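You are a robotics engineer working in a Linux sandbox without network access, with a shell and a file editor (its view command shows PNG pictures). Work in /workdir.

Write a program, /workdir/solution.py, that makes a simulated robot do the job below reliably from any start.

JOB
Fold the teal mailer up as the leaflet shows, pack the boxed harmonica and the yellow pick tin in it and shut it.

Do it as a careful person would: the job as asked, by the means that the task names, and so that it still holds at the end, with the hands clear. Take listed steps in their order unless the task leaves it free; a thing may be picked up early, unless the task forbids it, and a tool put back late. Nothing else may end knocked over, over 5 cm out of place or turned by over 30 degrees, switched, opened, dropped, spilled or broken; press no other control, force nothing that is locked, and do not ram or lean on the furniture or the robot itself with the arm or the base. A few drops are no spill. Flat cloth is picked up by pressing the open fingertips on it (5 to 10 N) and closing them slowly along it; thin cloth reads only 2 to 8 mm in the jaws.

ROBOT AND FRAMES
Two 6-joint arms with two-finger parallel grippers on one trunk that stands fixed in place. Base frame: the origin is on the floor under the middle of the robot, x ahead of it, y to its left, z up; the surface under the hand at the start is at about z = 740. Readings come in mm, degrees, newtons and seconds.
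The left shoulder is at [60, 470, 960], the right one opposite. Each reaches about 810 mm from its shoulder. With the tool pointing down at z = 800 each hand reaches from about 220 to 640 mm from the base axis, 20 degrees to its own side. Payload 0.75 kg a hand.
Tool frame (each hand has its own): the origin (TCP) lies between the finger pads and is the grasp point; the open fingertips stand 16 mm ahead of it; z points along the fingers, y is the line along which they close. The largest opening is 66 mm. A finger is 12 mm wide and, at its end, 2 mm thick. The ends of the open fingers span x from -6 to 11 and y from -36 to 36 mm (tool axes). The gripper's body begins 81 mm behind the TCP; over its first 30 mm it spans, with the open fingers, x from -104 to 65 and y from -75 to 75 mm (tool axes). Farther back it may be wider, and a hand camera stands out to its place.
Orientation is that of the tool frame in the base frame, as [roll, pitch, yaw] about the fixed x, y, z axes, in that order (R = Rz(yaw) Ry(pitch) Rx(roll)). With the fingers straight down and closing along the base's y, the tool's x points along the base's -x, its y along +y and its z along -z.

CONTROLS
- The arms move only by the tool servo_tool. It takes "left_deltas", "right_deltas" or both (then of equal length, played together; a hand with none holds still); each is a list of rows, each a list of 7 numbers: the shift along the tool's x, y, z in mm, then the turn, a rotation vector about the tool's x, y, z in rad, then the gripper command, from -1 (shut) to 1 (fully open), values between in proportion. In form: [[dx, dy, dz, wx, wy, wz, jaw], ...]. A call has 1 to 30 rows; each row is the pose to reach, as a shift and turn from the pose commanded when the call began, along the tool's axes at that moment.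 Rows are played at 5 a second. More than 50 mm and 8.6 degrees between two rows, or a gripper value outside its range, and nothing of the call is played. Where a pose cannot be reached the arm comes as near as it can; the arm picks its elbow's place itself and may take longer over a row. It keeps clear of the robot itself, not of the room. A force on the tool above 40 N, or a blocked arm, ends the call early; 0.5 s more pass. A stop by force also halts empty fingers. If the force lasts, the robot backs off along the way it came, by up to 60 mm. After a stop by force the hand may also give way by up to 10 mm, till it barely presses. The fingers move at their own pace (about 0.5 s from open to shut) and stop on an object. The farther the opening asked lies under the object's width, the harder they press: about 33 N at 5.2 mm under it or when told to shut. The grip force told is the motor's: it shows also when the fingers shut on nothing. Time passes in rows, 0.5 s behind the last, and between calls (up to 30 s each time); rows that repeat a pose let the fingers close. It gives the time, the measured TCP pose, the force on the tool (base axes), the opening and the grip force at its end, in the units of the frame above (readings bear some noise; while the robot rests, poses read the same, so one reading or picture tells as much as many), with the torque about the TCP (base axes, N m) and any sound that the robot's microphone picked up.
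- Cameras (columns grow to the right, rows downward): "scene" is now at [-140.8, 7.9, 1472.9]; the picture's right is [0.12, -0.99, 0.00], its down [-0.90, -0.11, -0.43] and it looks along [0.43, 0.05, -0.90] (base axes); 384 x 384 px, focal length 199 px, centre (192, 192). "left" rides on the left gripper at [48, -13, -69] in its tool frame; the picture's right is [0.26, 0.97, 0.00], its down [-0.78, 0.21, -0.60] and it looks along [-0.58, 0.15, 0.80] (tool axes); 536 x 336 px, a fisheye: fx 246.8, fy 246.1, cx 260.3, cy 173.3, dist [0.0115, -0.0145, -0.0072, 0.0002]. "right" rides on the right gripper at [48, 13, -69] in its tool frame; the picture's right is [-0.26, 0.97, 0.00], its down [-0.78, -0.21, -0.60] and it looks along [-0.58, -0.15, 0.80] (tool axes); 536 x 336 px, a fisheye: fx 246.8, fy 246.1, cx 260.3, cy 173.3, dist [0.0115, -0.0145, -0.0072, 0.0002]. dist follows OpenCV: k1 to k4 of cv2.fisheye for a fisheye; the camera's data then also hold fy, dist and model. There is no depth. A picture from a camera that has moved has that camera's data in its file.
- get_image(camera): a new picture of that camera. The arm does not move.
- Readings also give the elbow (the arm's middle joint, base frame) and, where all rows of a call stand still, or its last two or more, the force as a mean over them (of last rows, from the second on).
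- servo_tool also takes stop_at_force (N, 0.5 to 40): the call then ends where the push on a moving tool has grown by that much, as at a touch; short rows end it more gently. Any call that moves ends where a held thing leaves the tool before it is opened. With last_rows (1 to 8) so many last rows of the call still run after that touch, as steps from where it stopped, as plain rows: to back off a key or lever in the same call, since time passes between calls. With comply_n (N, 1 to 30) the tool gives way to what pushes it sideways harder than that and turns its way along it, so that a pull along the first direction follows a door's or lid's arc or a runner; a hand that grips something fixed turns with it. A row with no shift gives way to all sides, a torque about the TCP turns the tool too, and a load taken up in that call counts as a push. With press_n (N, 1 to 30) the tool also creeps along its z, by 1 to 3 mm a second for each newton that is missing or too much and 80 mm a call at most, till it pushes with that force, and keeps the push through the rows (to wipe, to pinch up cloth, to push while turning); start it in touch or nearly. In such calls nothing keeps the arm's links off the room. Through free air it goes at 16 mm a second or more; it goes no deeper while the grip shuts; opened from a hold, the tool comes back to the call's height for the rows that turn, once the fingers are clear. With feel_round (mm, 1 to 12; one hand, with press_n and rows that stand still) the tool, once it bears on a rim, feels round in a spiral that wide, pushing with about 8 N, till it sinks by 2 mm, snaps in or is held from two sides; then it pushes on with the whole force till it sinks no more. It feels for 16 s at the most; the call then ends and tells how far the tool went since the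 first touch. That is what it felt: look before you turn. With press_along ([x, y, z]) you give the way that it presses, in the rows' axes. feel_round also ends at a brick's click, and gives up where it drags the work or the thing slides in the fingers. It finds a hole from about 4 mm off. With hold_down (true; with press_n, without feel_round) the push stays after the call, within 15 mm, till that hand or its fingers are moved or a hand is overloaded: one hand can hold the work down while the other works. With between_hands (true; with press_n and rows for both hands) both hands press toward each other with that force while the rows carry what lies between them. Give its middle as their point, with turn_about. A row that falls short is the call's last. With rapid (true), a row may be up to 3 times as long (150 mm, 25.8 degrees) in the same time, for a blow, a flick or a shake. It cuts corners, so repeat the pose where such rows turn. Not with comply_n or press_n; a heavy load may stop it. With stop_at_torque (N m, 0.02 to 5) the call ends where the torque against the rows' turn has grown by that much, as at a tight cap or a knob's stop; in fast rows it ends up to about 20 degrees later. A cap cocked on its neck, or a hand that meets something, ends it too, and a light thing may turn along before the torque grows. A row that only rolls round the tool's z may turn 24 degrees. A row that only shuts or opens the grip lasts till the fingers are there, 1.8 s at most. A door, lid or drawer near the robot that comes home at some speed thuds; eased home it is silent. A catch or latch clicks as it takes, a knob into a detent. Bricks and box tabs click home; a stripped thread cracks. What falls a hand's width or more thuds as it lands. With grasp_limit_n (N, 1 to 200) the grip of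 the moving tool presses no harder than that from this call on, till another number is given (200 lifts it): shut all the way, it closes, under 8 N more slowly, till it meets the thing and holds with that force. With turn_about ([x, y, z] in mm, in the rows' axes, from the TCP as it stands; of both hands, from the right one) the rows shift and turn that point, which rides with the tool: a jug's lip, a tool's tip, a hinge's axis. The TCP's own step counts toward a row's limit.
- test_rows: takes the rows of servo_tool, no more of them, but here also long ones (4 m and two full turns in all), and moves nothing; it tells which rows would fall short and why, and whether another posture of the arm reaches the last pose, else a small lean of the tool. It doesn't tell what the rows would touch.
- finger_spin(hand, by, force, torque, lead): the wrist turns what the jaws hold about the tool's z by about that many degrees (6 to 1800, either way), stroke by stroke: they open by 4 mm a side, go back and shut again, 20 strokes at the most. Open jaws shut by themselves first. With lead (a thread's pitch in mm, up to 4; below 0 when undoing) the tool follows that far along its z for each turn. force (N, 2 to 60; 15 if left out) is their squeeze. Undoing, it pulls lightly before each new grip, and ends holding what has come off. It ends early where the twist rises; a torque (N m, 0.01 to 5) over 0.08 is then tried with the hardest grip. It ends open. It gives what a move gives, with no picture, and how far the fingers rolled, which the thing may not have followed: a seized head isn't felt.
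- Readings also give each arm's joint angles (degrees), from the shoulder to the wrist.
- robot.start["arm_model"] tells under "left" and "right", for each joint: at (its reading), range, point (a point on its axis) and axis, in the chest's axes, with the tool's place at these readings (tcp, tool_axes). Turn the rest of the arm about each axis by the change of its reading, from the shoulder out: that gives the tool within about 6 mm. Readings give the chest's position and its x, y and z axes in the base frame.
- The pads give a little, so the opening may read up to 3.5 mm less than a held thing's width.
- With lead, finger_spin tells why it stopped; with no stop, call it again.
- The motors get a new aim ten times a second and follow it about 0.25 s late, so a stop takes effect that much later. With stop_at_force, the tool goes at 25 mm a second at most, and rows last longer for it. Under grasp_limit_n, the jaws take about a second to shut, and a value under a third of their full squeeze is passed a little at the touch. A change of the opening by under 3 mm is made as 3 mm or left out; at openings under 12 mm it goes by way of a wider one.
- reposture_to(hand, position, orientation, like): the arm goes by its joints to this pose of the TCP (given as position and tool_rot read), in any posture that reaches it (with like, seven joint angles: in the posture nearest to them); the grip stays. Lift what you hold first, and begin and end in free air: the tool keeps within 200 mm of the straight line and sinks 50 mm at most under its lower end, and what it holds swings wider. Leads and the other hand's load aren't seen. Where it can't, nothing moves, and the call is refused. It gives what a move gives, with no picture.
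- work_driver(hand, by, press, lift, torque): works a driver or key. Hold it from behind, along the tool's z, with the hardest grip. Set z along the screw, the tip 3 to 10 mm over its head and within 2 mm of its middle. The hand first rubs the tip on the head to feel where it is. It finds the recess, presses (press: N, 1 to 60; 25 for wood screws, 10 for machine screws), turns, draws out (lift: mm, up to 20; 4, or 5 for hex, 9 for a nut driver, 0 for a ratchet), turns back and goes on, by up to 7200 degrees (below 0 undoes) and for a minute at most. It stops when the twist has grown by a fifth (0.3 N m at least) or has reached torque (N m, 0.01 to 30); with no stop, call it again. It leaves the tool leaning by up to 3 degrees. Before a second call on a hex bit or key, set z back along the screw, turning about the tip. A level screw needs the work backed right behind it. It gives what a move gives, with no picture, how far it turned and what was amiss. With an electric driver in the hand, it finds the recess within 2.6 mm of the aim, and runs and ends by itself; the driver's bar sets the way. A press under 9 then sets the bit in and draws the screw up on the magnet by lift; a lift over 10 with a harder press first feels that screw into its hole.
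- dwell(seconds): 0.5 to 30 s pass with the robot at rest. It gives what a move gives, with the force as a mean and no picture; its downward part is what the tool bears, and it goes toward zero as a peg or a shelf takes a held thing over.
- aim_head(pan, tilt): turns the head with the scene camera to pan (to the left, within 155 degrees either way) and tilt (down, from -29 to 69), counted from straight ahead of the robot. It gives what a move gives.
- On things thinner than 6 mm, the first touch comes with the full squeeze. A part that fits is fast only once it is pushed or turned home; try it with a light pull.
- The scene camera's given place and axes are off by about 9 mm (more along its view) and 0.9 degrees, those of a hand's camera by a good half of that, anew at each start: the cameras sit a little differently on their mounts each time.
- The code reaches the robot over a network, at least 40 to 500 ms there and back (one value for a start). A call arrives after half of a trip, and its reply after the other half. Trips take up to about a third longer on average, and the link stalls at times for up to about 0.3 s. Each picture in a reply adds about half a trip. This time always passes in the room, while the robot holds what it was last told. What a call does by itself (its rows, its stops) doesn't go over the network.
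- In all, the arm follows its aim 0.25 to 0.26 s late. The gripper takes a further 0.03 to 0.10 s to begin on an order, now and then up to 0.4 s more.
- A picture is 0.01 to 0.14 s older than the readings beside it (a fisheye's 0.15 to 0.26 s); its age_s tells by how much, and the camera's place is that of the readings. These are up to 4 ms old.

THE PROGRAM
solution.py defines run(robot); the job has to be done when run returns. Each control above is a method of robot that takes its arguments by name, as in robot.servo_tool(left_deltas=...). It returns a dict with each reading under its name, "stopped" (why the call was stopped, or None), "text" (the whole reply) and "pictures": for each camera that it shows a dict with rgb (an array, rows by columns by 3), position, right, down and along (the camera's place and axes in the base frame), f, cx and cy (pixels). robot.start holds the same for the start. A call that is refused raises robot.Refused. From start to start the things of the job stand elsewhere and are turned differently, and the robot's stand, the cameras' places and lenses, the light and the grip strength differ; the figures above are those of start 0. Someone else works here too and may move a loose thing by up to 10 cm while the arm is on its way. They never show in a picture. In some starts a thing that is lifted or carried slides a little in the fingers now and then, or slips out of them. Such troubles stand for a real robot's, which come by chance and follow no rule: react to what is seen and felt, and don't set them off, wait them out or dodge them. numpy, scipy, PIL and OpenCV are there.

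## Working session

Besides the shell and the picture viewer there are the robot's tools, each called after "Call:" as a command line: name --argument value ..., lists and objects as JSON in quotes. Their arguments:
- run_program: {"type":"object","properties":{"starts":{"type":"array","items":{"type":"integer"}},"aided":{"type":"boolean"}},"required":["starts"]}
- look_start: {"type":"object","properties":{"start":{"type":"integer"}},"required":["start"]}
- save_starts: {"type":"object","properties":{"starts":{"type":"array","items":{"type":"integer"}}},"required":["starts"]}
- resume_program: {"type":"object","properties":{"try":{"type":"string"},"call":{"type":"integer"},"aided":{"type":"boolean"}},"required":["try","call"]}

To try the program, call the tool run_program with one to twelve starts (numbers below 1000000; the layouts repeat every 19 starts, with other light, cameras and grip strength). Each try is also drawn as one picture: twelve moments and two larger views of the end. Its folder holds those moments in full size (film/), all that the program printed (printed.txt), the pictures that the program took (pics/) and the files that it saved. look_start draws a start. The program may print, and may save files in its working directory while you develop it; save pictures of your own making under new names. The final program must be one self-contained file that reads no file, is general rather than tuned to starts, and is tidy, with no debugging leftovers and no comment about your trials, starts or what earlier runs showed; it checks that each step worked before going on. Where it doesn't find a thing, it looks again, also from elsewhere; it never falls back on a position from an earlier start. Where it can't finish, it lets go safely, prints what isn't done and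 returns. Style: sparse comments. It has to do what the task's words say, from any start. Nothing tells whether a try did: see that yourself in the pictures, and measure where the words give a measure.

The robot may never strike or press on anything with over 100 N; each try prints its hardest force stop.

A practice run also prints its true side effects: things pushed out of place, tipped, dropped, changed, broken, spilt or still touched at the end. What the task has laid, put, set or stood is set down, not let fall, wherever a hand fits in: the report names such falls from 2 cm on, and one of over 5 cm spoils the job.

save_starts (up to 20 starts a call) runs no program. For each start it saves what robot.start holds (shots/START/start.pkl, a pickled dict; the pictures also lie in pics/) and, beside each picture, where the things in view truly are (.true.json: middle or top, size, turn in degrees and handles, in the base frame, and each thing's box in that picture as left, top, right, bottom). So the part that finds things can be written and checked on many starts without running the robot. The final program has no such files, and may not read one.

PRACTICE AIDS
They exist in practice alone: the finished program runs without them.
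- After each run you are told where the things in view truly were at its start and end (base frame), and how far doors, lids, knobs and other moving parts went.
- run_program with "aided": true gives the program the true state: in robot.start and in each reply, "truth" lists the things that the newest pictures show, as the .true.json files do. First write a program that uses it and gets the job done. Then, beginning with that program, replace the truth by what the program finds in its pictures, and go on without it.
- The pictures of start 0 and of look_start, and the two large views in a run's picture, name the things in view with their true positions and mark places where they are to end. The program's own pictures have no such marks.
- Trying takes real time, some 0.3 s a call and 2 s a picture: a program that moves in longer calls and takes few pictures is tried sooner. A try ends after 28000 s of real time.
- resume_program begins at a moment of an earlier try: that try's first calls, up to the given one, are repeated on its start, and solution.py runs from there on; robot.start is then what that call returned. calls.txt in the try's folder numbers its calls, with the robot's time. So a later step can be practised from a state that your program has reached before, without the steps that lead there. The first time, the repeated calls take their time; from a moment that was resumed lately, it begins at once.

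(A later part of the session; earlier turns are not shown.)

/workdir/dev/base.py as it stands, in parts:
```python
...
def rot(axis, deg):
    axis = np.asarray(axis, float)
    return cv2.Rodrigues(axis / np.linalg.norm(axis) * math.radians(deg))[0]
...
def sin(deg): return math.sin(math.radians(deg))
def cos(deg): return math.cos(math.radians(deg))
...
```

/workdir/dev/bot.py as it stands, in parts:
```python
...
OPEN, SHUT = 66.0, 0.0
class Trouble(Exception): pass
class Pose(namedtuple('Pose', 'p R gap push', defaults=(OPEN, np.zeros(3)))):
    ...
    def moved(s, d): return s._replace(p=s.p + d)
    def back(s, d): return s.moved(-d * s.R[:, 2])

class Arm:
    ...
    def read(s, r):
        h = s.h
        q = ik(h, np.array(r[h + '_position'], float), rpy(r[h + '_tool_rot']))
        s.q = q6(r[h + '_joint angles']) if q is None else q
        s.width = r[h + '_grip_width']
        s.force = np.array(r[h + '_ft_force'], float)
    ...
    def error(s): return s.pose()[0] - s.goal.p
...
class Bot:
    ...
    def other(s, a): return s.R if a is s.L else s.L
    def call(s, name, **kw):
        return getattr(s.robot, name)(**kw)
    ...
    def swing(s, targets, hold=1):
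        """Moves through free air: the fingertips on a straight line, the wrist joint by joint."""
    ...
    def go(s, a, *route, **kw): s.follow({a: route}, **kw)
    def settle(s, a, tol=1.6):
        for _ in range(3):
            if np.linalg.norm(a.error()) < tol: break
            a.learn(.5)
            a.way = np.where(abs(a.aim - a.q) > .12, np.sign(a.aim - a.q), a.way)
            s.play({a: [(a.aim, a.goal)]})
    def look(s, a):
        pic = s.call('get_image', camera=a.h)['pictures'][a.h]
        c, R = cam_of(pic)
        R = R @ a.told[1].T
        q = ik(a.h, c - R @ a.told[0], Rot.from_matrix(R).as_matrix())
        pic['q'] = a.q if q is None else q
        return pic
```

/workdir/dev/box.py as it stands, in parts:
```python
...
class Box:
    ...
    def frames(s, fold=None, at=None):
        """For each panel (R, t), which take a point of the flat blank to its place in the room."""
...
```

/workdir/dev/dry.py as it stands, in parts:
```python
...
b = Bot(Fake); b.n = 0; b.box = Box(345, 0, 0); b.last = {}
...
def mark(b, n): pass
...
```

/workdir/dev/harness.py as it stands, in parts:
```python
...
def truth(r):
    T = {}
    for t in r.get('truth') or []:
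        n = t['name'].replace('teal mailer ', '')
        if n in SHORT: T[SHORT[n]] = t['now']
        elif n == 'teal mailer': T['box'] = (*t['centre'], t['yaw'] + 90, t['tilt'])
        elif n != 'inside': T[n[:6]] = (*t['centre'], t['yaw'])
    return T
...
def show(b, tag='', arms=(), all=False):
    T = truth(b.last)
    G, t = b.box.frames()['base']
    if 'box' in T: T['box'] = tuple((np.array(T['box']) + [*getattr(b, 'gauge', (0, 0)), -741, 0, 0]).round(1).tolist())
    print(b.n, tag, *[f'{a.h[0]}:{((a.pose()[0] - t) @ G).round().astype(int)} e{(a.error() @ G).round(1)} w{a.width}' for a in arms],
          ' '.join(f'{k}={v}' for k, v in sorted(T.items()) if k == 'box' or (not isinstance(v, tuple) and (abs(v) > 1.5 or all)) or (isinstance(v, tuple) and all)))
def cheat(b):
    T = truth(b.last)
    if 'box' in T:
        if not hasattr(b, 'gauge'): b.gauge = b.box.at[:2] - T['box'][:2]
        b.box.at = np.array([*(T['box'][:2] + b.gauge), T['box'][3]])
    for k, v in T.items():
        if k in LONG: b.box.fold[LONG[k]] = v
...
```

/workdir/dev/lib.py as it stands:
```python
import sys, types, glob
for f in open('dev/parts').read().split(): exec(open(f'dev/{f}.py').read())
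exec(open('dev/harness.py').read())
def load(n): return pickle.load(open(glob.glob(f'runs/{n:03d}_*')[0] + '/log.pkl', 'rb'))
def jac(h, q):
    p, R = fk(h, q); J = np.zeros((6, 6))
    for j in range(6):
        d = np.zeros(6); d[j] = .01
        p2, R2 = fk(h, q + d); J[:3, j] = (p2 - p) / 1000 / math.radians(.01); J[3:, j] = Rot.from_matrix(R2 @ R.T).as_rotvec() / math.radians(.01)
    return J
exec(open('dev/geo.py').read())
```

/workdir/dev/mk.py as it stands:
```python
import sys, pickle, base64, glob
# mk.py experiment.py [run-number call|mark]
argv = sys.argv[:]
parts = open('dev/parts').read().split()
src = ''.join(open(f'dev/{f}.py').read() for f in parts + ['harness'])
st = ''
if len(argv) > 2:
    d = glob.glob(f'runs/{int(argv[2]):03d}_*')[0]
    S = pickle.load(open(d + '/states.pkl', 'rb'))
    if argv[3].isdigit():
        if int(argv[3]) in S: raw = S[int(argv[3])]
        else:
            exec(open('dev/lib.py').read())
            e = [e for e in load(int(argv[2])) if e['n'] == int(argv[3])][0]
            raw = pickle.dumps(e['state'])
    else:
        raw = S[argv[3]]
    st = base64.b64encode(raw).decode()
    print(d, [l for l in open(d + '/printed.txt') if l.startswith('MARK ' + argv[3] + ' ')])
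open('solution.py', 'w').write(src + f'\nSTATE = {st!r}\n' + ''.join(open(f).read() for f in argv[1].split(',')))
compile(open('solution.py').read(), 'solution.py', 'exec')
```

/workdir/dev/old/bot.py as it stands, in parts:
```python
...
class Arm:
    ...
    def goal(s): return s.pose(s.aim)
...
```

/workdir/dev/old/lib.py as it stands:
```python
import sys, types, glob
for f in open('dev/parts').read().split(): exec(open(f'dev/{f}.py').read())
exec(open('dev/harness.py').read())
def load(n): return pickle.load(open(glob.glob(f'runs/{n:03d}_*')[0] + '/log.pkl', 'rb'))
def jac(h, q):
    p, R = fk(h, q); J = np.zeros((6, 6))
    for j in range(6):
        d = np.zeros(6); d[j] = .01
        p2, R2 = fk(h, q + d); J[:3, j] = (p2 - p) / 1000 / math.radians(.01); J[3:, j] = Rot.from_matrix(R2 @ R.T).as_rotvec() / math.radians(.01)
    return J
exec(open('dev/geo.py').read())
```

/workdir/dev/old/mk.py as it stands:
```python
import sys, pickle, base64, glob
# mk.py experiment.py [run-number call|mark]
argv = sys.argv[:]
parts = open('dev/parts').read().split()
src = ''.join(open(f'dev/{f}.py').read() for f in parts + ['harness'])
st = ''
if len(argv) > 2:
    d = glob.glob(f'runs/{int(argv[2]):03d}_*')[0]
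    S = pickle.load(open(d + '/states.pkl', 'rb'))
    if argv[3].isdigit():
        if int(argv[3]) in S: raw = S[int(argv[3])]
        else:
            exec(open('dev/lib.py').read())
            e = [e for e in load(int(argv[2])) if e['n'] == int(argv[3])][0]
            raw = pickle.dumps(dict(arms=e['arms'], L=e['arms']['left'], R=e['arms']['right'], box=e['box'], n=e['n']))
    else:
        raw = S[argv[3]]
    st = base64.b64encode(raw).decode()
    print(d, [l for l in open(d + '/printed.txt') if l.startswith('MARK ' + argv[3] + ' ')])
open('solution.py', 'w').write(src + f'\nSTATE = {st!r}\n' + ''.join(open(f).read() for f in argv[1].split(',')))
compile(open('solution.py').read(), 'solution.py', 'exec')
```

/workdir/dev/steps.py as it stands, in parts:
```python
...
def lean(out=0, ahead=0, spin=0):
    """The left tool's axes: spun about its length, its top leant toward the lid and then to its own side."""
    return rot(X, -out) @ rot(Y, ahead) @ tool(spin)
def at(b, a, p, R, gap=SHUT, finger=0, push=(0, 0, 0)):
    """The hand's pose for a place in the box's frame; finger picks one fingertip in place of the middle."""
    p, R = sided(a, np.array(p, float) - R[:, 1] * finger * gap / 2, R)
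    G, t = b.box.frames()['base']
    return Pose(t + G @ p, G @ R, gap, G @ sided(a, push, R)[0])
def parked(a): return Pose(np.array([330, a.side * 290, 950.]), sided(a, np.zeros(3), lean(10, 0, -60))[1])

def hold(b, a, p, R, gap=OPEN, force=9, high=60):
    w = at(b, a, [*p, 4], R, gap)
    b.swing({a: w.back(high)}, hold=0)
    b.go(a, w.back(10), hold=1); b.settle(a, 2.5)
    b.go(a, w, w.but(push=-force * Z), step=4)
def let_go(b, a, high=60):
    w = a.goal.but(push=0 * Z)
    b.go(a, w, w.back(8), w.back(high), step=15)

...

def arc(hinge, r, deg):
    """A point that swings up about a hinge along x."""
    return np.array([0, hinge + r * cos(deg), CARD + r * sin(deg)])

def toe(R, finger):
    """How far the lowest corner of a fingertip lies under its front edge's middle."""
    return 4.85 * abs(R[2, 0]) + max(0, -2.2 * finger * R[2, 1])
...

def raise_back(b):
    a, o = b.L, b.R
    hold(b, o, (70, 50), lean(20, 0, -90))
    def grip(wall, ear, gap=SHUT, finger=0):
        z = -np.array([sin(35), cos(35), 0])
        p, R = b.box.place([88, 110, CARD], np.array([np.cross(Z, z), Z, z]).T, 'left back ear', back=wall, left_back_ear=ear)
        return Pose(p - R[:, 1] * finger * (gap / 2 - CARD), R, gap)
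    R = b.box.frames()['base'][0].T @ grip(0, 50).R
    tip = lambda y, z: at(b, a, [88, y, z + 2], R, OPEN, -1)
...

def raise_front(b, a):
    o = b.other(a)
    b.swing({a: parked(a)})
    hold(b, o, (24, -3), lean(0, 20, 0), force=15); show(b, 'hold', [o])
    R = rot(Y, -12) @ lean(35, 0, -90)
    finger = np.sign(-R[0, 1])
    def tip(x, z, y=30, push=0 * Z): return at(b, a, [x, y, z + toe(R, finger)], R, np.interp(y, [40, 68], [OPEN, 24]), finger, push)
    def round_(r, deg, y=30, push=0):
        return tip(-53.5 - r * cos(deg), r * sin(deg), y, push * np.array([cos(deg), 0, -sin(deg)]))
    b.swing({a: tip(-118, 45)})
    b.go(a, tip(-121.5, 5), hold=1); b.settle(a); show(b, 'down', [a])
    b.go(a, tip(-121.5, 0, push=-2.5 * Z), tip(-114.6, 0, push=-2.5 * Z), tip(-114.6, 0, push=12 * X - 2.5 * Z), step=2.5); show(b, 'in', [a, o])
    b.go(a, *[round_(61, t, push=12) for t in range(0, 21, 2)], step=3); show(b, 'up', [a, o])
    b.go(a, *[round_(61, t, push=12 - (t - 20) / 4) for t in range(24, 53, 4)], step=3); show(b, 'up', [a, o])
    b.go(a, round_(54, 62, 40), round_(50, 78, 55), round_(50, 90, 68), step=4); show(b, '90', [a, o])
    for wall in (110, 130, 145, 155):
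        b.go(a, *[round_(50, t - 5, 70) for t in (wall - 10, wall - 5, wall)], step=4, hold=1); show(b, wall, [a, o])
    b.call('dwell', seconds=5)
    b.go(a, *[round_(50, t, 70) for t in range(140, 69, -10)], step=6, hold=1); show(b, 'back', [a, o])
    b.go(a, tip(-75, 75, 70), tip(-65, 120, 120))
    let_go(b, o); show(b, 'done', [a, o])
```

Call:
resume_program --try "019_start4" --call 30 --aided true

```text
start 4: the program ran to its end; ended at 142 s after 31 calls; force stops 0; side effects: none; picture: runs/023_start4/film.png
truly, at the start (base frame, mm): teal mailer middle [334.0, 8.0, 741.0], turned -81.0 degrees; boxed harmonica middle [427.0, 414.0, 750.0], turned -150.0 degrees; teal mailer inside top [338.0, 9.0, 743.0], turned -81.0 degrees; yellow pick tin middle [335.0, -280.0, 748.0], turned -90.0 degrees; teal mailer right front ear middle [269.0, -111.0, 741.0], turned to -0.0 degrees (shut 90.0, open 0.0); teal mailer left inner wall middle [306.0, 192.0, 741.0], turned to 0.0 degrees (shut 90.0, open 0.0); teal mailer left wall top middle [311.0, 160.0, 741.0], turned to 0.0 degrees (shut 90.0, open 0.0); teal mailer front wall middle [252.0, -4.0, 741.0], turned to 0.0 degrees (shut 90.0, open 0.0); teal mailer right outer wall middle [352.0, -109.0, 741.0], turned to -0.0 degrees (shut 90.0, open 0.0); teal mailer left back ear middle [399.0, 128.0, 741.0], turned to 0.0 degrees (shut 90.0, open 0.0); teal mailer left outer wall middle [316.0, 126.0, 741.0], turned to -0.0 degrees (shut 90.0, open 0.0); teal mailer right wall top middle [358.0, -143.0, 741.0], turned to 0.0 degrees (shut 90.0, open 0.0); teal mailer right inner wall middle [363.0, -176.0, 741.0], turned to 0.0 degrees (shut 90.0, open 0.0); teal mailer left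 lid wing middle [484.0, 132.0, 741.0], turned to 0.0 degrees (shut 90.0, open 0.0); teal mailer right back ear middle [432.0, -86.0, 741.0], turned to 0.0 degrees (shut 90.0, open 0.0); teal mailer left front ear middle [236.0, 103.0, 741.0], turned to -0.0 degrees (shut 90.0, open 0.0)
truly, at the end (base frame, mm): teal mailer middle [312.0, -12.0, 742.0], turned -56.0 degrees; boxed harmonica middle [427.0, 414.0, 750.0], turned -150.0 degrees; teal mailer inside top [315.0, -10.0, 743.0], turned -56.0 degrees; yellow pick tin middle [335.0, -280.0, 748.0], turned -90.0 degrees; teal mailer back wall middle [382.0, 34.0, 742.0], turned to 0.0 degrees (shut 90.0, open 0.0); teal mailer right back ear middle [441.0, -57.0, 742.0], turned to 0.0 degrees (shut 90.0, open 0.0); teal mailer lid middle [451.0, 80.0, 742.0], turned to -0.0 degrees (shut 90.0, open 0.0); teal mailer left back ear middle [321.0, 124.0, 742.0], turned to 0.0 degrees (shut 90.0, open 0.0); teal mailer right front ear middle [303.0, -148.0, 742.0], turned to 0.0 degrees (shut 90.0, open 0.0); teal mailer right outer wall middle [378.0, -112.0, 742.0], turned to 0.0 degrees (shut 90.0, open 0.0); teal mailer left outer wall middle [246.0, 87.0, 742.0], turned to 0.0 degrees (shut 90.0, open 0.0); teal mailer front wall middle [242.0, -59.0, 742.0], turned to 0.4 degrees (shut 90.0, open 0.0); teal mailer right wall top middle [396.0, -140.0, 742.0], turned to -0.0 degrees (shut 90.0, open 0.0); teal mailer right inner wall middle [415.0, -168.0, 742.0], turned to -0.0 degrees (shut 90.0, open 0.0); teal mailer right lid wing middle [506.0, -3.0, 742.0], turned to 0.0 degrees (shut 90.0, open 0.0); teal mailer left lid wing middle [396.0, 162.0, 742.0], turned to 0.0 degrees (shut 90.0, open 0.0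)
truly, parts that move: teal mailer right front ear turns from 90 (shut) to 0 (open) degrees: -0 at the start, -0 to -0 on the way, 0 at the end; teal mailer left inner wall turns from 90 (shut) to 0 (open) degrees: 0 at the start, 0 to 0 on the way, 0 at the end; teal mailer left wall top turns from 90 (shut) to 0 (open) degrees: 0 at the start, 0 to 0 on the way, 0 at the end; teal mailer front wall turns from 90 (shut) to 0 (open) degrees: 0 at the start, 0 to 0.4 on the way, 0.4 at the end; teal mailer right outer wall turns from 90 (shut) to 0 (open) degrees: -0 at the start, -0 to -0 on the way, 0 at the end; teal mailer left back ear turns from 90 (shut) to 0 (open) degrees: 0 at the start, 0 to 0 on the way, 0 at the end; teal mailer left outer wall turns from 90 (shut) to 0 (open) degrees: -0 at the start, -0 to -0 on the way, 0 at the end; teal mailer right wall top turns from 90 (shut) to 0 (open) degrees: 0 at the start, 0 to 0 on the way, -0 at the end
38 notch l:[122 103   3] e[3.9 7.9 0.3] w0.0 r:[ 122 -103    3] e[ 3.7 -8.2 -0.4] w0.0 box=(334.8, 12.7, 0.0, 9.0, 0.0)
39 moved l:[120  97   2] e[ 1.8  2.1 -1.1] w0.0 r:[ 120 -103    3] e[ 1.6 -7.7 -0.1] w0.0 box=(311.8, -8.3, 1.0, 33.0, 0.0)
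40 dragged l:[119 126  43] e[0.6 1.1 0.4] w0.0 r:[ 118 -124   42] e[-0.1  1.5 -1. ] w0.0 box=(311.8, -8.3, 1.0, 33.0, 0.0)
MARK dragged 41
45 hold l:[26 -5  6] e[ 2.2 -2.   1.5] w65.5 box=(311.8, -8.3, 0.0, 33.0, 0.0)
49 down r:[-89 -31  14] e[-0.2 -0.7 -0.6] w66.1 box=(311.8, -8.3, 0.0, 33.0, 0.0)
50 in r:[-78 -31  12] e[ 4.3 -1.4  2.2] w66.1 l:[28 -5  5] e[ 3.7 -1.9  1.2] w65.5 box=(312.8, -7.3, 0.0, 33.0, 0.0)
51 up r:[-62 -43  34] e[ 16.5 -13.    3.6] w66.1 l:[28 -5  5] e[ 3.7 -1.8  1.2] w65.5 box=(312.8, -7.3, 0.0, 34.0, 0.0)
52 up r:[-58 -33  55] e[ 0.3 -2.6 -3.1] w66.1 l:[28 -5  5] e[ 3.7 -1.8  1.2] w65.5 box=(312.8, -7.3, 0.0, 34.0, 0.0)
53 90 r:[-42 -65  55] e[-0.6  3.  -0.2] w24.1 l:[28 -5  5] e[ 3.7 -1.8  1.2] w65.5 box=(312.8, -7.3, 0.0, 34.0, 0.0)
54 110 r:[-31 -67  54] e[-1.9  2.7 -0.4] w24.1 l:[28 -5  5] e[ 3.7 -1.8  1.2] w65.5 box=(312.8, -7.3, 0.0, 34.0, 0.0)
55 130 r:[-15 -67  47] e[-2.1  2.6  0.2] w24.1 l:[28 -5  5] e[ 3.7 -1.8  1.2] w65.5 box=(312.8, -7.3, 0.0, 34.0, 0.0)
56 145 r:[ -4 -68  38] e[-0.4  2.5  0.5] w24.1 l:[28 -5  5] e[ 3.6 -1.9  1.2] w65.5 box=(312.8, -7.3, 0.0, 34.0, 0.0)
57 155 r:[  1 -68  31] e[-0.4  2.4  0.4] w24.1 l:[28 -5  5] e[ 3.6 -1.9  1.2] w65.5 box=(312.8, -7.3, 0.0, 34.0, 0.0)
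59 back r:[-57 -70  53] e[2.2 0.5 0.5] w24.1 l:[28 -5  5] e[ 3.6 -1.9  1.2] w65.5 box=(312.8, -7.3, 0.0, 34.0, 0.0)
61 done r:[ -52 -119  127] e[1.2 1.4 0.9] w24.1 l:[44 -2 58] e[-0.9  1.3 -2.4] w65.8 box=(312.8, -7.3, 1.0, 34.0, 0.0)
MARK front 61
```

```bash
cd /workdir; cat > dev/e2.py <<'E'
def main(b):
    a, o = b.R, b.L
    hold(b, o, (24, -3), lean(0, 20, 0), force=15); show(b, 'hold', [o])
    for tilt, psi in ((12, 35), (0, 35), (-6, 35), (25, 35), (5, 48)):
      R = rot(Y, -tilt) @ lean(psi, 0, -90); finger = np.sign(-R[0, 1])
      def tip(x, z, y=30, push=0 * Z): return at(b, a, [x - 114.6, y, z + toe(R, finger)], R, OPEN, finger, push)
      for k, (f, dn) in enumerate(((6, 2.5), (12, 2.5), (12, 6))):
        cheat(b); v = []
        def note():
            e = a.error() @ b.box.frames()['base'][0]
            v.append(f"{e[0]:.1f},{e[2] + z:.1f}/{truth(b.last)['F'] * 1.06:.1f}")
        if k == 0: b.go(a, a.goal.moved(30 * Z)); b.swing({a: tip(-5, 35)})
        b.go(a, tip(-7, 5), hold=1); z = 0
        b.go(a, tip(-7, 0, push=-dn * Z), step=2.5); note()
        b.go(a, tip(0, 0, push=-dn * Z + dn * X), step=2.5); note()
        b.go(a, tip(0, 0, push=-dn * Z + f * X)); note()
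        b.go(a, tip(0, 0, push=f * X)); note()
        for z in (3, 9): b.go(a, tip(0, z, push=f * X), step=1.5); note()
        print(tilt, psi, f, dn, *v)
        b.go(a, tip(0, 6), tip(0, 4), tip(-8, 4), step=3)
E
python3 dev/mk.py dev/e2.py 23 dragged
```

```text
runs/023_start4 ['MARK dragged 41\n']
```

Call:
resume_program --try "023_start4" --call 41 --aided true

```text
start 4: the program ran to its end; ended at 201 s after 76 calls; force stops 1, the hardest at 40 N; side effects: fan box is still touched; picture: runs/024_start4/film.png
truly, at the start (base frame, mm): teal mailer middle [334.0, 8.0, 741.0], turned -81.0 degrees; boxed harmonica middle [427.0, 414.0, 750.0], turned -150.0 degrees; teal mailer inside top [338.0, 9.0, 743.0], turned -81.0 degrees; yellow pick tin middle [335.0, -280.0, 748.0], turned -90.0 degrees; teal mailer right front ear middle [269.0, -111.0, 741.0], turned to -0.0 degrees (shut 90.0, open 0.0); teal mailer left inner wall middle [306.0, 192.0, 741.0], turned to 0.0 degrees (shut 90.0, open 0.0); teal mailer left wall top middle [311.0, 160.0, 741.0], turned to 0.0 degrees (shut 90.0, open 0.0); teal mailer front wall middle [252.0, -4.0, 741.0], turned to 0.0 degrees (shut 90.0, open 0.0); teal mailer right outer wall middle [352.0, -109.0, 741.0], turned to -0.0 degrees (shut 90.0, open 0.0); teal mailer left back ear middle [399.0, 128.0, 741.0], turned to 0.0 degrees (shut 90.0, open 0.0); teal mailer left outer wall middle [316.0, 126.0, 741.0], turned to -0.0 degrees (shut 90.0, open 0.0); teal mailer right wall top middle [358.0, -143.0, 741.0], turned to 0.0 degrees (shut 90.0, open 0.0); teal mailer right inner wall middle [363.0, -176.0, 741.0], turned to 0.0 degrees (shut 90.0, open 0.0); teal mailer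 left lid wing middle [484.0, 132.0, 741.0], turned to 0.0 degrees (shut 90.0, open 0.0); teal mailer right back ear middle [432.0, -86.0, 741.0], turned to 0.0 degrees (shut 90.0, open 0.0); teal mailer left front ear middle [236.0, 103.0, 741.0], turned to -0.0 degrees (shut 90.0, open 0.0)
truly, at the end (base frame, mm): teal mailer middle [317.0, -10.0, 741.0], turned -55.0 degrees; boxed harmonica middle [427.0, 414.0, 750.0], turned -150.0 degrees; teal mailer inside top [321.0, -8.0, 743.0], turned -55.0 degrees; yellow pick tin middle [335.0, -280.0, 748.0], turned -90.0 degrees; teal mailer front wall middle [249.0, -59.0, 742.0], turned to 0.0 degrees (shut 90.0, open 0.0); teal mailer back wall middle [386.0, 38.0, 742.0], turned to 0.0 degrees (shut 90.0, open 0.0); teal mailer right front ear middle [313.0, -147.0, 742.0], turned to 0.0 degrees (shut 90.0, open 0.0); teal mailer right back ear middle [447.0, -51.0, 742.0], turned to 0.1 degrees (shut 90.0, open 0.0); teal mailer right outer wall middle [386.0, -108.0, 742.0], turned to 0.1 degrees (shut 90.0, open 0.0); teal mailer left back ear middle [322.0, 126.0, 742.0], turned to 0.1 degrees (shut 90.0, open 0.0); teal mailer left outer wall middle [248.0, 87.0, 742.0], turned to 0.1 degrees (shut 90.0, open 0.0); teal mailer lid middle [453.0, 86.0, 742.0], turned to -0.0 degrees (shut 90.0, open 0.0); teal mailer left front ear middle [187.0, 30.0, 742.0], turned to 0.0 degrees (shut 90.0, open 0.0); teal mailer left wall top middle [229.0, 114.0, 742.0], turned to 0.0 degrees (shut 90.0, open 0.0); teal mailer right lid wing middle [511.0, 5.0, 742.0], turned to 0.0 degrees (shut 90.0, open 0.0); teal mailer left lid wing middle [396.0, 167.0, 742.0], turned to 0.0 degrees (shut 90.0, open 0.0)
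truly, parts that move: teal mailer right front ear turns from 90 (shut) to 0 (open) degrees: -0 at the start, -0 to -0 on the way, 0 at the end; teal mailer left inner wall turns from 90 (shut) to 0 (open) degrees: 0 at the start, 0 to 0 on the way, 0 at the end; teal mailer left wall top turns from 90 (shut) to 0 (open) degrees: 0 at the start, 0 to 0 on the way, 0 at the end; teal mailer front wall turns from 90 (shut) to 0 (open) degrees: 0 at the start, 0 to 8.6 on the way, 0 at the end; teal mailer right outer wall turns from 90 (shut) to 0 (open) degrees: -0 at the start, -0 to 0.1 on the way, 0.1 at the end; teal mailer left back ear turns from 90 (shut) to 0 (open) degrees: 0 at the start, 0 to 0.1 on the way, 0.1 at the end; teal mailer left outer wall turns from 90 (shut) to 0 (open) degrees: -0 at the start, -0 to 0.2 on the way, 0.1 at the end; teal mailer right wall top turns from 90 (shut) to 0 (open) degrees: 0 at the start, 0 to 0 on the way, 0 at the end
44 hold l:[26 -4  5] e[ 2.5 -0.5  1.3] w65.8 box=(311.8, -9.3, 0.0, 33.0, 0.0)
12 35 6 2.5 -2.2,0.6/0.0 -4.7,0.4/0.0 2.7,1.3/0.1 3.0,1.5/0.2 2.7,3.7/2.4 6.2,11.6/0.8
12 35 12 2.5 0.1,0.8/0.8 -3.7,0.2/0.8 3.0,1.2/0.6 3.4,1.4/1.0 3.6,3.4/3.0 4.2,9.7/9.1
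12 35 12 6 -1.6,0.8/-0.0 -5.5,0.0/-0.0 3.0,1.6/0.0 5.8,2.6/1.1 5.8,4.6/3.0 6.3,10.3/8.2
0 35 6 2.5 -1.4,3.5/-0.0 -0.3,3.7/0.0 2.6,3.6/-0.0 12.5,6.2/-0.0 11.4,8.1/-0.0 9.6,12.8/-0.0
0 35 12 2.5 1.9,3.1/0.0 -1.7,3.9/0.0 19.4,6.9/-0.0 22.1,10.0/-0.0 20.2,12.5/-0.0 20.4,17.5/-0.0
0 35 12 6 1.4,3.4/0.0 2.1,3.4/0.0 6.7,3.4/0.0 6.9,3.9/0.7 7.0,5.9/2.8 18.0,16.4/1.2
-6 35 6 2.5 1.1,10.0/0.0 -1.1,10.1/0.0 -0.4,10.5/0.0 15.0,11.0/0.0 12.7,10.6/0.0 10.3,12.9/0.0
-6 35 12 2.5 6.5,9.9/0.0 3.0,10.3/0.0 22.9,12.2/0.0 25.9,14.0/0.0 22.6,12.3/0.0 21.9,17.2/0.0
TEXT 117 ['stops so far: 1, the hardest at 40 N', 'stopped in row 3 (right hand): the force on the tool passed its limit at 40 N (the readings are from after the stop); the commanded pose is now the measured one']
Traceback (most recent call last):
  File "solution.py", line 571, in run
    try: main(b)
         ~~~~^^^
  File "solution.py", line 592, in main
    b.go(a, tip(0, 0, push=-dn * Z + dn * X), step=2.5); note()
    ~~~~^^^^^^^^^^^^^^^^^^^^^^^^^^^^^^^^^^^^^^^^^^^^^^^
  File "solution.py", line 284, in go
    def go(s, a, *route, **kw): s.follow({a: route}, **kw)
                                ~~~~~~~~^^^^^^^^^^^^^^^^^^
  File "solution.py", line 283, in follow
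    s.play({a: path + path[-1:] * hold for a, path in paths.items()}, **kw)
    ~~~~~~^^^^^^^^^^^^^^^^^^^^^^^^^^^^^^^^^^^^^^^^^^^^^^^^^^^^^^^^^^^^^^^^^
  File "solution.py", line 257, in play
    raise Trouble(r['stopped'])
<run_path>.Trouble: stopped in row 3 (right hand): the force on the tool passed its limit at 40 N (the readings are from after the stop); the commanded pose is now the measured one
```

```bash
cd /workdir; python3 - <<'E'
s=open('dev/steps.py').read()
old=s[s.index('def arc('):s.index('def raise_back(')]
new='''def about(b, a, crease, out, R):
    """Poses of the outer fingertip at radius r and some degrees round a crease that lies on the table."""
    finger = np.sign(out @ R[:, 1])
    toe = 4.85 * abs(R[2, 0]) + max(0, -2.2 * finger * R[2, 1])
    def tip(r, deg, push=0, down=0, gap=OPEN, shift=0):
        u = out * cos(deg) + Z * sin(deg)
        return at(b, a, np.r_[crease, toe] + r * u + shift, R, gap, finger, -push * u - down * Z)
    return tip
def pry(b, a, tip, r, top):
    """Lifts a flat panel by the friction of one fingertip on its cut edge."""
    b.swing({a: tip(r + 6, 0).moved(45 * Z)})
    for _ in range(4):
        b.go(a, tip(r + 8, 0).moved(5 * Z), hold=1); b.settle(a)
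        b.go(a, tip(r + 8, 0, 0, 6), step=2.5); show(b, 'down', [a])
        b.go(a, tip(r, 0, 5, 6), tip(r, 0, 13, 4), step=2.5); show(b, 'in', [a])
        b.go(a, *[tip(r, t, 13) for t in range(0, 21, 2)]); show(b, 'up', [a])
        if np.linalg.norm(a.error()) < 11:
            b.go(a, *[tip(r, t, 13 - (t - 20) / 4) for t in range(23, top + 1, 3)]); show(b, 'top', [a])
            return
        b.go(a, tip(r, 20), tip(r + 10, 15))
    raise Trouble('a panel does not come off the table')

'''
s=s.replace(old,new)
old=s[s.index('def raise_front('):]
new='''def raise_front(b, a):
    o = b.other(a)
    hold(b, o, (24, -3), lean(0, 20, 0), force=16); show(b, 'hold', [o])
    tip = about(b, a, (-53.5, 30), -X, rot(Y, -12) @ lean(35, 0, -90))
    pry(b, a, tip, 61, 53)
    push = lambda deg: tip(50, deg, gap=24, shift=40 * Y)
    b.go(a, tip(54, 62, shift=10 * Y), tip(50, 76, gap=44, shift=25 * Y), push(88), step=4); show(b, '90', [a, o])
    for wall in (110, 130, 145, 155):
        b.go(a, *[push(t - 5) for t in (wall - 10, wall - 5, wall)], step=4, hold=1); show(b, wall, [a, o])
    b.call('dwell', seconds=5)
    b.go(a, *map(push, range(140, 69, -10)), step=6, hold=1); show(b, 'back', [a, o])
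    b.go(a, push(70).moved(30 * Z), push(70).back(90))
    let_go(b, o); show(b, 'done', [a, o])
'''
s=s.replace(old,new)
open('dev/steps.py','w').write(s)
E
python3 dev/dry.py "b.box=Box(300,0,-35); raise_front(b,b.L)" | grep -v -- '--'
cat > dev/e1.py <<'E'
def main(b):
    raise_front(b, b.R); cheat(b)
    b.swing({a: parked(a) for a in b.arms.values()}); show(b); mark(b, 'front')
E
python3 dev/mk.py dev/e1.py 23 dragged
```

```text
9 pry l 11 {'l:f+/ocam': 9}
10 raise_front l 12 {'l:f+/ocam': 7}
13 raise_front l 7 {'l:f+/of+': 14}
14 raise_front l 6 {'l:f+/of+': 9, 'l:f+/orail': 14}
15 raise_front l 17 {'l:f+/of+': 11, 'l:f+/orail': 16}
runs/023_start4 ['MARK dragged 41\n']
```

Call:
resume_program --try "023_start4" --call 41 --aided true

```text
start 4: the program ran to its end; ended at 143 s after 27 calls; force stops 0; side effects: fan box is still touched; picture: runs/025_start4/film.png
truly, at the start (base frame, mm): teal mailer middle [334.0, 8.0, 741.0], turned -81.0 degrees; boxed harmonica middle [427.0, 414.0, 750.0], turned -150.0 degrees; teal mailer inside top [338.0, 9.0, 743.0], turned -81.0 degrees; yellow pick tin middle [335.0, -280.0, 748.0], turned -90.0 degrees; teal mailer right front ear middle [269.0, -111.0, 741.0], turned to -0.0 degrees (shut 90.0, open 0.0); teal mailer left inner wall middle [306.0, 192.0, 741.0], turned to 0.0 degrees (shut 90.0, open 0.0); teal mailer left wall top middle [311.0, 160.0, 741.0], turned to 0.0 degrees (shut 90.0, open 0.0); teal mailer front wall middle [252.0, -4.0, 741.0], turned to 0.0 degrees (shut 90.0, open 0.0); teal mailer right outer wall middle [352.0, -109.0, 741.0], turned to -0.0 degrees (shut 90.0, open 0.0); teal mailer left back ear middle [399.0, 128.0, 741.0], turned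 to 0.0 degrees (shut 90.0, open 0.0); teal mailer left outer wall middle [316.0, 126.0, 741.0], turned to -0.0 degrees (shut 90.0, open 0.0); teal mailer right wall top middle [358.0, -143.0, 741.0], turned to 0.0 degrees (shut 90.0, open 0.0); teal mailer right inner wall middle [363.0, -176.0, 741.0], turned to 0.0 degrees (shut 90.0, open 0.0); teal mailer left lid wing middle [484.0, 132.0, 741.0], turned to 0.0 degrees (shut 90.0, open 0.0); teal mailer right back ear middle [432.0, -86.0, 741.0], turned to 0.0 degrees (shut 90.0, open 0.0); teal mailer left front ear middle [236.0, 103.0, 741.0], turned to -0.0 degrees (shut 90.0, open 0.0)
truly, at the end (base frame, mm): teal mailer middle [315.0, -12.0, 741.0], turned -56.0 degrees; boxed harmonica middle [427.0, 414.0, 750.0], turned -150.0 degrees; teal mailer inside top [318.0, -10.0, 743.0], turned -56.0 degrees; yellow pick tin middle [335.0, -280.0, 748.0], turned -90.0 degrees; teal mailer back wall middle [384.0, 35.0, 742.0], turned to 0.0 degrees (shut 90.0, open 0.0); teal mailer front wall middle [246.0, -59.0, 742.0], turned to 0.1 degrees (shut 90.0, open 0.0); teal mailer right front ear middle [308.0, -148.0, 742.0], turned to 0.0 degrees (shut 90.0, open 0.0); teal mailer right back ear middle [444.0, -55.0, 742.0], turned to 0.1 degrees (shut 90.0, open 0.0); teal mailer right outer wall middle [382.0, -110.0, 742.0], turned to 0.0 degrees (shut 90.0, open 0.0); teal mailer left back ear middle [322.0, 124.0, 742.0], turned to 0.1 degrees (shut 90.0, open 0.0); teal mailer left outer wall middle [247.0, 86.0, 742.0], turned to 0.2 degrees (shut 90.0, open 0.0); teal mailer lid middle [452.0, 82.0, 742.0], turned to -0.0 degrees (shut 90.0, open 0.0); teal mailer left front ear middle [185.0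, 31.0, 742.0], turned to 0.1 degrees (shut 90.0, open 0.0); teal mailer left wall top middle [228.0, 114.0, 742.0], turned to 0.0 degrees (shut 90.0, open 0.0); teal mailer right lid wing middle [508.0, 0.0, 742.0], turned to 0.1 degrees (shut 90.0, open 0.0); teal mailer left lid wing middle [396.0, 164.0, 742.0], turned to 0.0 degrees (shut 90.0, open 0.0)
truly, parts that move: teal mailer right front ear turns from 90 (shut) to 0 (open) degrees: -0 at the start, -0 to -0 on the way, 0 at the end; teal mailer left inner wall turns from 90 (shut) to 0 (open) degrees: 0 at the start, 0 to 0 on the way, 0 at the end; teal mailer left wall top turns from 90 (shut) to 0 (open) degrees: 0 at the start, 0 to 0 on the way, 0 at the end; teal mailer front wall turns from 90 (shut) to 0 (open) degrees: 0 at the start, 0 to 0.2 on the way, 0.1 at the end; teal mailer right outer wall turns from 90 (shut) to 0 (open) degrees: -0 at the start, -0 to 0.1 on the way, 0 at the end; teal mailer left back ear turns from 90 (shut) to 0 (open) degrees: 0 at the start, 0 to 0.1 on the way, 0.1 at the end; teal mailer left outer wall turns from 90 (shut) to 0 (open) degrees: -0 at the start, -0 to 0.2 on the way, 0.2 at the end; teal mailer right wall top turns from 90 (shut) to 0 (open) degrees: 0 at the start, 0 to 0 on the way, -0 at the end
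44 hold l:[27 -3  5] e[ 2.8 -0.4  1.2] w65.5 box=(311.8, -9.3, 0.0, 33.0, 0.0)
48 down r:[-92 -30  11] e[-1.7  0.3  0.7] w66.1 box=(311.8, -9.3, 0.0, 33.0, 0.0)
49 in r:[-79 -33  12] e[ 3.4 -3.2  1.8] w66.1 box=(312.8, -8.3, 0.0, 33.0, 0.0)
50 up r:[-60 -45  35] e[ 18.2 -14.7   4. ] w66.1 box=(312.8, -8.3, 0.0, 33.0, 0.0)
54 down r:[-93 -31  11] e[-2.6 -1.4  0.6] w65.8 box=(312.8, -8.3, 0.0, 33.0, 0.0)
55 in r:[-78 -34  12] e[ 4.  -4.   1.8] w66.1 box=(312.8, -8.3, 0.0, 34.0, 0.0)
56 up r:[-60 -44  36] e[ 18.1 -13.9   4.6] w66.1 box=(312.8, -8.3, 0.0, 34.0, 0.0)
60 down r:[-93 -31  11] e[-2.4 -0.8  0.6] w65.8 box=(312.8, -8.3, 0.0, 34.0, 0.0)
61 in r:[-76 -34  12] e[ 6.2 -4.3  1.9] w66.1 box=(314.8, -7.3, 0.0, 34.0, 0.0)
62 up r:[-61 -45  36] e[ 17.5 -14.6   4.6] w66.1 box=(314.8, -7.3, 0.0, 34.0, 0.0)
65 down r:[-92 -32  11] e[-1.4 -2.2  0.7] w66.1 box=(314.8, -7.3, 0.0, 34.0, 0.0)
66 in r:[-75 -37  13] e[ 7.1 -6.6  2.7] w66.1 box=(315.8, -7.3, 0.0, 34.0, 0.0)
67 up r:[-61 -44  35] e[ 17.1 -14.3   4.3] w66.1 box=(315.8, -7.3, 0.0, 34.0, 0.0)
Traceback (most recent call last):
  File "solution.py", line 569, in run
    try: main(b)
         ~~~~^^^
  File "solution.py", line 577, in main
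    raise_front(b, b.R); cheat(b)
    ~~~~~~~~~~~^^^^^^^^
  File "solution.py", line 501, in raise_front
    pry(b, a, tip, 61, 53)
    ~~~^^^^^^^^^^^^^^^^^^^
  File "solution.py", line 463, in pry
    raise Trouble('a panel does not come off the table')
<run_path>.Trouble: a panel does not come off the table
```

```bash
cd /workdir; cat > dev/e2.py <<'E'
def main(b):
    a, o = b.R, b.L
    hold(b, o, (24, -3), lean(0, 20, 0), force=16); show(b, 'hold', [o])
    r = 61; tip = about(b, a, (-53.5, 30), -X, rot(Y, -12) @ lean(35, 0, -90))
    b.swing({a: tip(r + 6, 0).moved(45 * Z)})
    def note(tag):
        b.look(a); print(b.n, tag, (a.error() @ b.box.frames()['base'][0]).round(1), truth(b.last)['F'], a.force @ b.box.frames()['base'][0])
    b.go(a, tip(r + 8, 0).moved(5 * Z), hold=1); b.settle(a)
    b.go(a, tip(r + 8, 0, 0, 6), step=2.5); note('down')
    b.go(a, tip(r, 0, 5, 6), step=2.5); note('5')
    b.go(a, tip(r, 0, 13, 4), step=2.5); note('13')
    for t in (0, 1, 2, 4, 6):
        b.go(a, tip(r, t, 13)); note(t)
E
python3 dev/mk.py dev/e2.py 23 dragged
```

```text
runs/023_start4 ['MARK dragged 41\n']
```

Call:
resume_program --try "023_start4" --call 41 --aided true

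```text
start 4: the program ran to its end; ended at 115 s after 21 calls; force stops 0; side effects: fan box is still touched; fan box front is still touched; picture: runs/026_start4/film.png
truly, at the start (base frame, mm): teal mailer middle [334.0, 8.0, 741.0], turned -81.0 degrees; boxed harmonica middle [427.0, 414.0, 750.0], turned -150.0 degrees; teal mailer inside top [338.0, 9.0, 743.0], turned -81.0 degrees; yellow pick tin middle [335.0, -280.0, 748.0], turned -90.0 degrees; teal mailer right front ear middle [269.0, -111.0, 741.0], turned to -0.0 degrees (shut 90.0, open 0.0); teal mailer left inner wall middle [306.0, 192.0, 741.0], turned to 0.0 degrees (shut 90.0, open 0.0); teal mailer left wall top middle [311.0, 160.0, 741.0], turned to 0.0 degrees (shut 90.0, open 0.0); teal mailer front wall middle [252.0, -4.0, 741.0], turned to 0.0 degrees (shut 90.0, open 0.0); teal mailer right outer wall middle [352.0, -109.0, 741.0], turned to -0.0 degrees (shut 90.0, open 0.0); teal mailer left back ear middle [399.0, 128.0, 741.0], turned to 0.0 degrees (shut 90.0, open 0.0); teal mailer left outer wall middle [316.0, 126.0, 741.0], turned to -0.0 degrees (shut 90.0, open 0.0); teal mailer right wall top middle [358.0, -143.0, 741.0], turned to 0.0 degrees (shut 90.0, open 0.0); teal mailer right inner wall middle [363.0, -176.0, 741.0], turned to 0.0 degrees (shut 90.0, open 0.0); teal mailer left lid wing middle [484.0, 132.0, 741.0], turned to 0.0 degrees (shut 90.0, open 0.0); teal mailer right back ear middle [432.0, -86.0, 741.0], turned to 0.0 degrees (shut 90.0, open 0.0); teal mailer left front ear middle [236.0, 103.0, 741.0], turned to -0.0 degrees (shut 90.0, open 0.0)
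truly, at the end (base frame, mm): teal mailer middle [314.0, -12.0, 741.0], turned -56.0 degrees; boxed harmonica middle [427.0, 414.0, 750.0], turned -150.0 degrees; teal mailer inside top [317.0, -10.0, 743.0], turned -56.0 degrees; yellow pick tin middle [335.0, -280.0, 748.0], turned -90.0 degrees; teal mailer front wall middle [244.0, -59.0, 745.0], turned to 6.1 degrees (shut 90.0, open 0.0); teal mailer back wall middle [383.0, 35.0, 742.0], turned to 0.0 degrees (shut 90.0, open 0.0); teal mailer right front ear middle [306.0, -148.0, 745.0], turned to 0.0 degrees (shut 90.0, open 0.0); teal mailer right back ear middle [443.0, -56.0, 742.0], turned to 0.1 degrees (shut 90.0, open 0.0); teal mailer right outer wall middle [380.0, -111.0, 742.0], turned to 0.0 degrees (shut 90.0, open 0.0); teal mailer left back ear middle [322.0, 124.0, 742.0], turned to 0.1 degrees (shut 90.0, open 0.0); teal mailer left outer wall middle [247.0, 87.0, 742.0], turned to 0.1 degrees (shut 90.0, open 0.0); teal mailer lid middle [452.0, 81.0, 742.0], turned to 0.0 degrees (shut 90.0, open 0.0); teal mailer left front ear middle [185.0, 32.0, 745.0], turned to 0.0 degrees (shut 90.0, open 0.0); teal mailer left wall top middle [228.0, 115.0, 742.0], turned to 0.0 degrees (shut 90.0, open 0.0); teal mailer right lid wing middle [507.0, -1.0, 742.0], turned to 0.0 degrees (shut 90.0, open 0.0); teal mailer left lid wing middle [397.0, 164.0, 742.0], turned to 0.0 degrees (shut 90.0, open 0.0)
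truly, parts that move: teal mailer right front ear turns from 90 (shut) to 0 (open) degrees: -0 at the start, -0 to -0 on the way, 0 at the end; teal mailer left inner wall turns from 90 (shut) to 0 (open) degrees: 0 at the start, 0 to 0 on the way, 0 at the end; teal mailer left wall top turns from 90 (shut) to 0 (open) degrees: 0 at the start, 0 to 0 on the way, 0 at the end; teal mailer front wall turns from 90 (shut) to 0 (open) degrees: 0 at the start, 0 to 6.1 on the way, 6.1 at the end; teal mailer right outer wall turns from 90 (shut) to 0 (open) degrees: -0 at the start, -0 to -0 on the way, 0 at the end; teal mailer left back ear turns from 90 (shut) to 0 (open) degrees: 0 at the start, 0 to 0.1 on the way, 0.1 at the end; teal mailer left outer wall turns from 90 (shut) to 0 (open) degrees: -0 at the start, -0 to 0.1 on the way, 0.1 at the end; teal mailer right wall top turns from 90 (shut) to 0 (open) degrees: 0 at the start, 0 to 0 on the way, -0 at the end
44 hold l:[26 -3  5] e[ 2.4 -0.4  1.2] w65.8 box=(311.8, -8.3, 0.0, 33.0, 0.0)
48 down [-1.7 -0.3  0.6] 0.0 [-2.12 -3.27 17.4 ]
50 5 [-7.8  0.3  0. ] 0.0 [-21.69  -6.78  20.8 ]
52 13 [ 2.5 -3.1  1.1] 0.1 [-12.75  -0.54  -4.4 ]
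54 0 [ 3.3 -3.3  2. ] 1.4 [-9.7   1.77 -4.3 ]
56 1 [ 5.7 -4.3  2.4] 2.0 [-4.25  2.64 -7.9 ]
58 2 [ 5.9 -4.5  1.9] 2.9 [-2.09  3.39 -9.7 ]
60 4 [ 5.8 -4.5  1.4] 4.0 [ 0.34  3.83 -9.9 ]
62 6 [ 5.9 -4.5  0.8] 6.0 [ 0.56  4.17 -9.8 ]
```

```bash
cd /workdir; ls runs/026_start4/pics | head -30; python3 - <<'E'
import cv2,glob,numpy as np
fs=sorted(glob.glob('runs/026_start4/pics/*right.png'))[-8:]
ims=[cv2.imread(f)[::-1,::-1] for f in fs]
cv2.imwrite('v/m.png',np.vstack([np.hstack(ims[0:2]),np.hstack([ims[2],ims[7]])]))
E
```

```text
065_right.json
065_right.png
067_right.json
067_right.png
070_right.json
070_right.png
072_right.json
072_right.png
074_right.json
074_right.png
076_right.json
076_right.png
078_right.json
078_right.png
081_right.json
081_right.png
```

View /workdir/v/m.png

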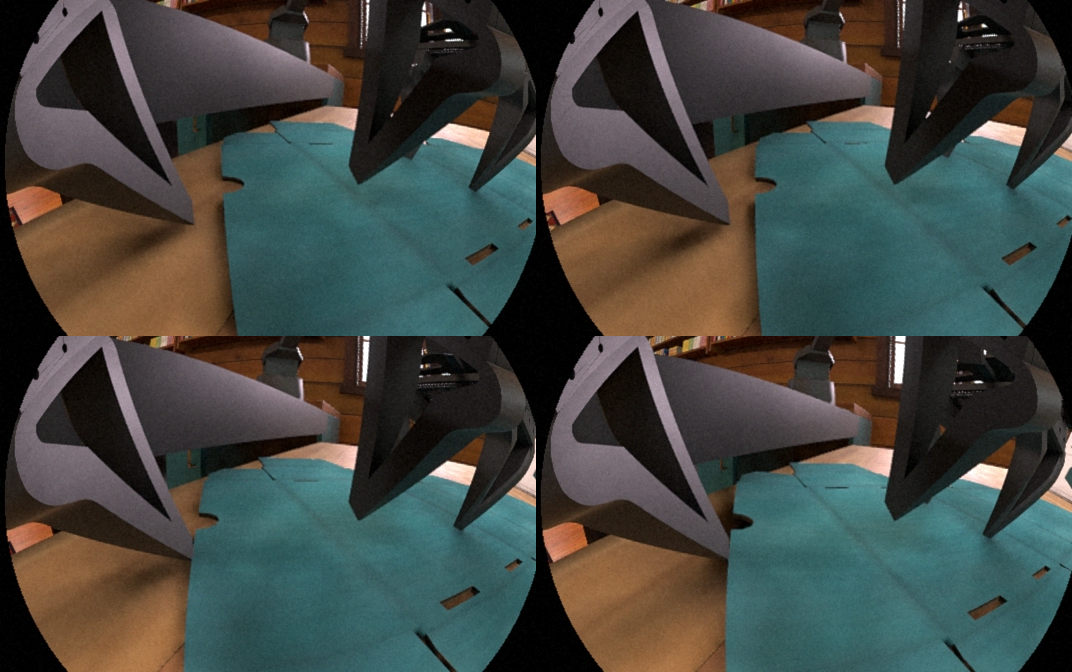

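```bash
cd /workdir; cat > dev/e2.py <<'E'
def main(b):
    a, o = b.R, b.L
    def trials(tip, r, key):
      b.swing({a: tip(r + 6, 0).moved(45 * Z)})
      for past, dn, f in ((6, 3, 13), (10, 3, 13), (6, 2, 13), (10, 2, 9), (10, 4, 9), (8, 3, 11)):
        cheat(b); v = []
        def note(z=0):
            e = a.error() @ b.box.frames()['base'][0]
            v.append(f"{e[0]:.1f},{e[1]:.1f},{e[2] + z:.1f}/{truth(b.last)[key] * r / 57.3:.1f}")
        b.go(a, tip(r + 6, 0).moved(5 * Z), hold=1)
        b.go(a, tip(r + 6, 0, 0, dn), step=2.5); note()
        b.go(a, tip(r - past, 0, .8 * dn, dn), step=3); note()
        b.go(a, tip(r, 0, f, dn + 1), step=3); note()
        b.go(a, *[tip(r, t, f) for t in range(0, 11, 2)]); note(r * sin(10))
        print(past, dn, f, *v)
        b.go(a, tip(r, 4), tip(r + 8, 4), step=3)
      b.go(a, a.goal.moved(50 * Z))
    hold(b, o, (24, -3), lean(0, 20, 0), force=16)
    trials(about(b, a, (-53.5, 30), -X, rot(Y, -12) @ lean(35, 0, -90)), 61, 'F')
    let_go(b, o); b.swing({o: parked(o), a: parked(a)})
    a, o = o, a
    hold(b, o, (70, 50), lean(20, 0, -90), force=16)
    z = -np.array([sin(35), cos(35), 0])
    R = rot(X, 50) @ np.array([np.cross(Z, z), Z, z]).T
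    trials(about(b, a, (85, 84.8), Y, R), 49, 'Lbe')
E
python3 dev/mk.py dev/e2.py 23 dragged
```

```text
runs/023_start4 ['MARK dragged 41\n']
```

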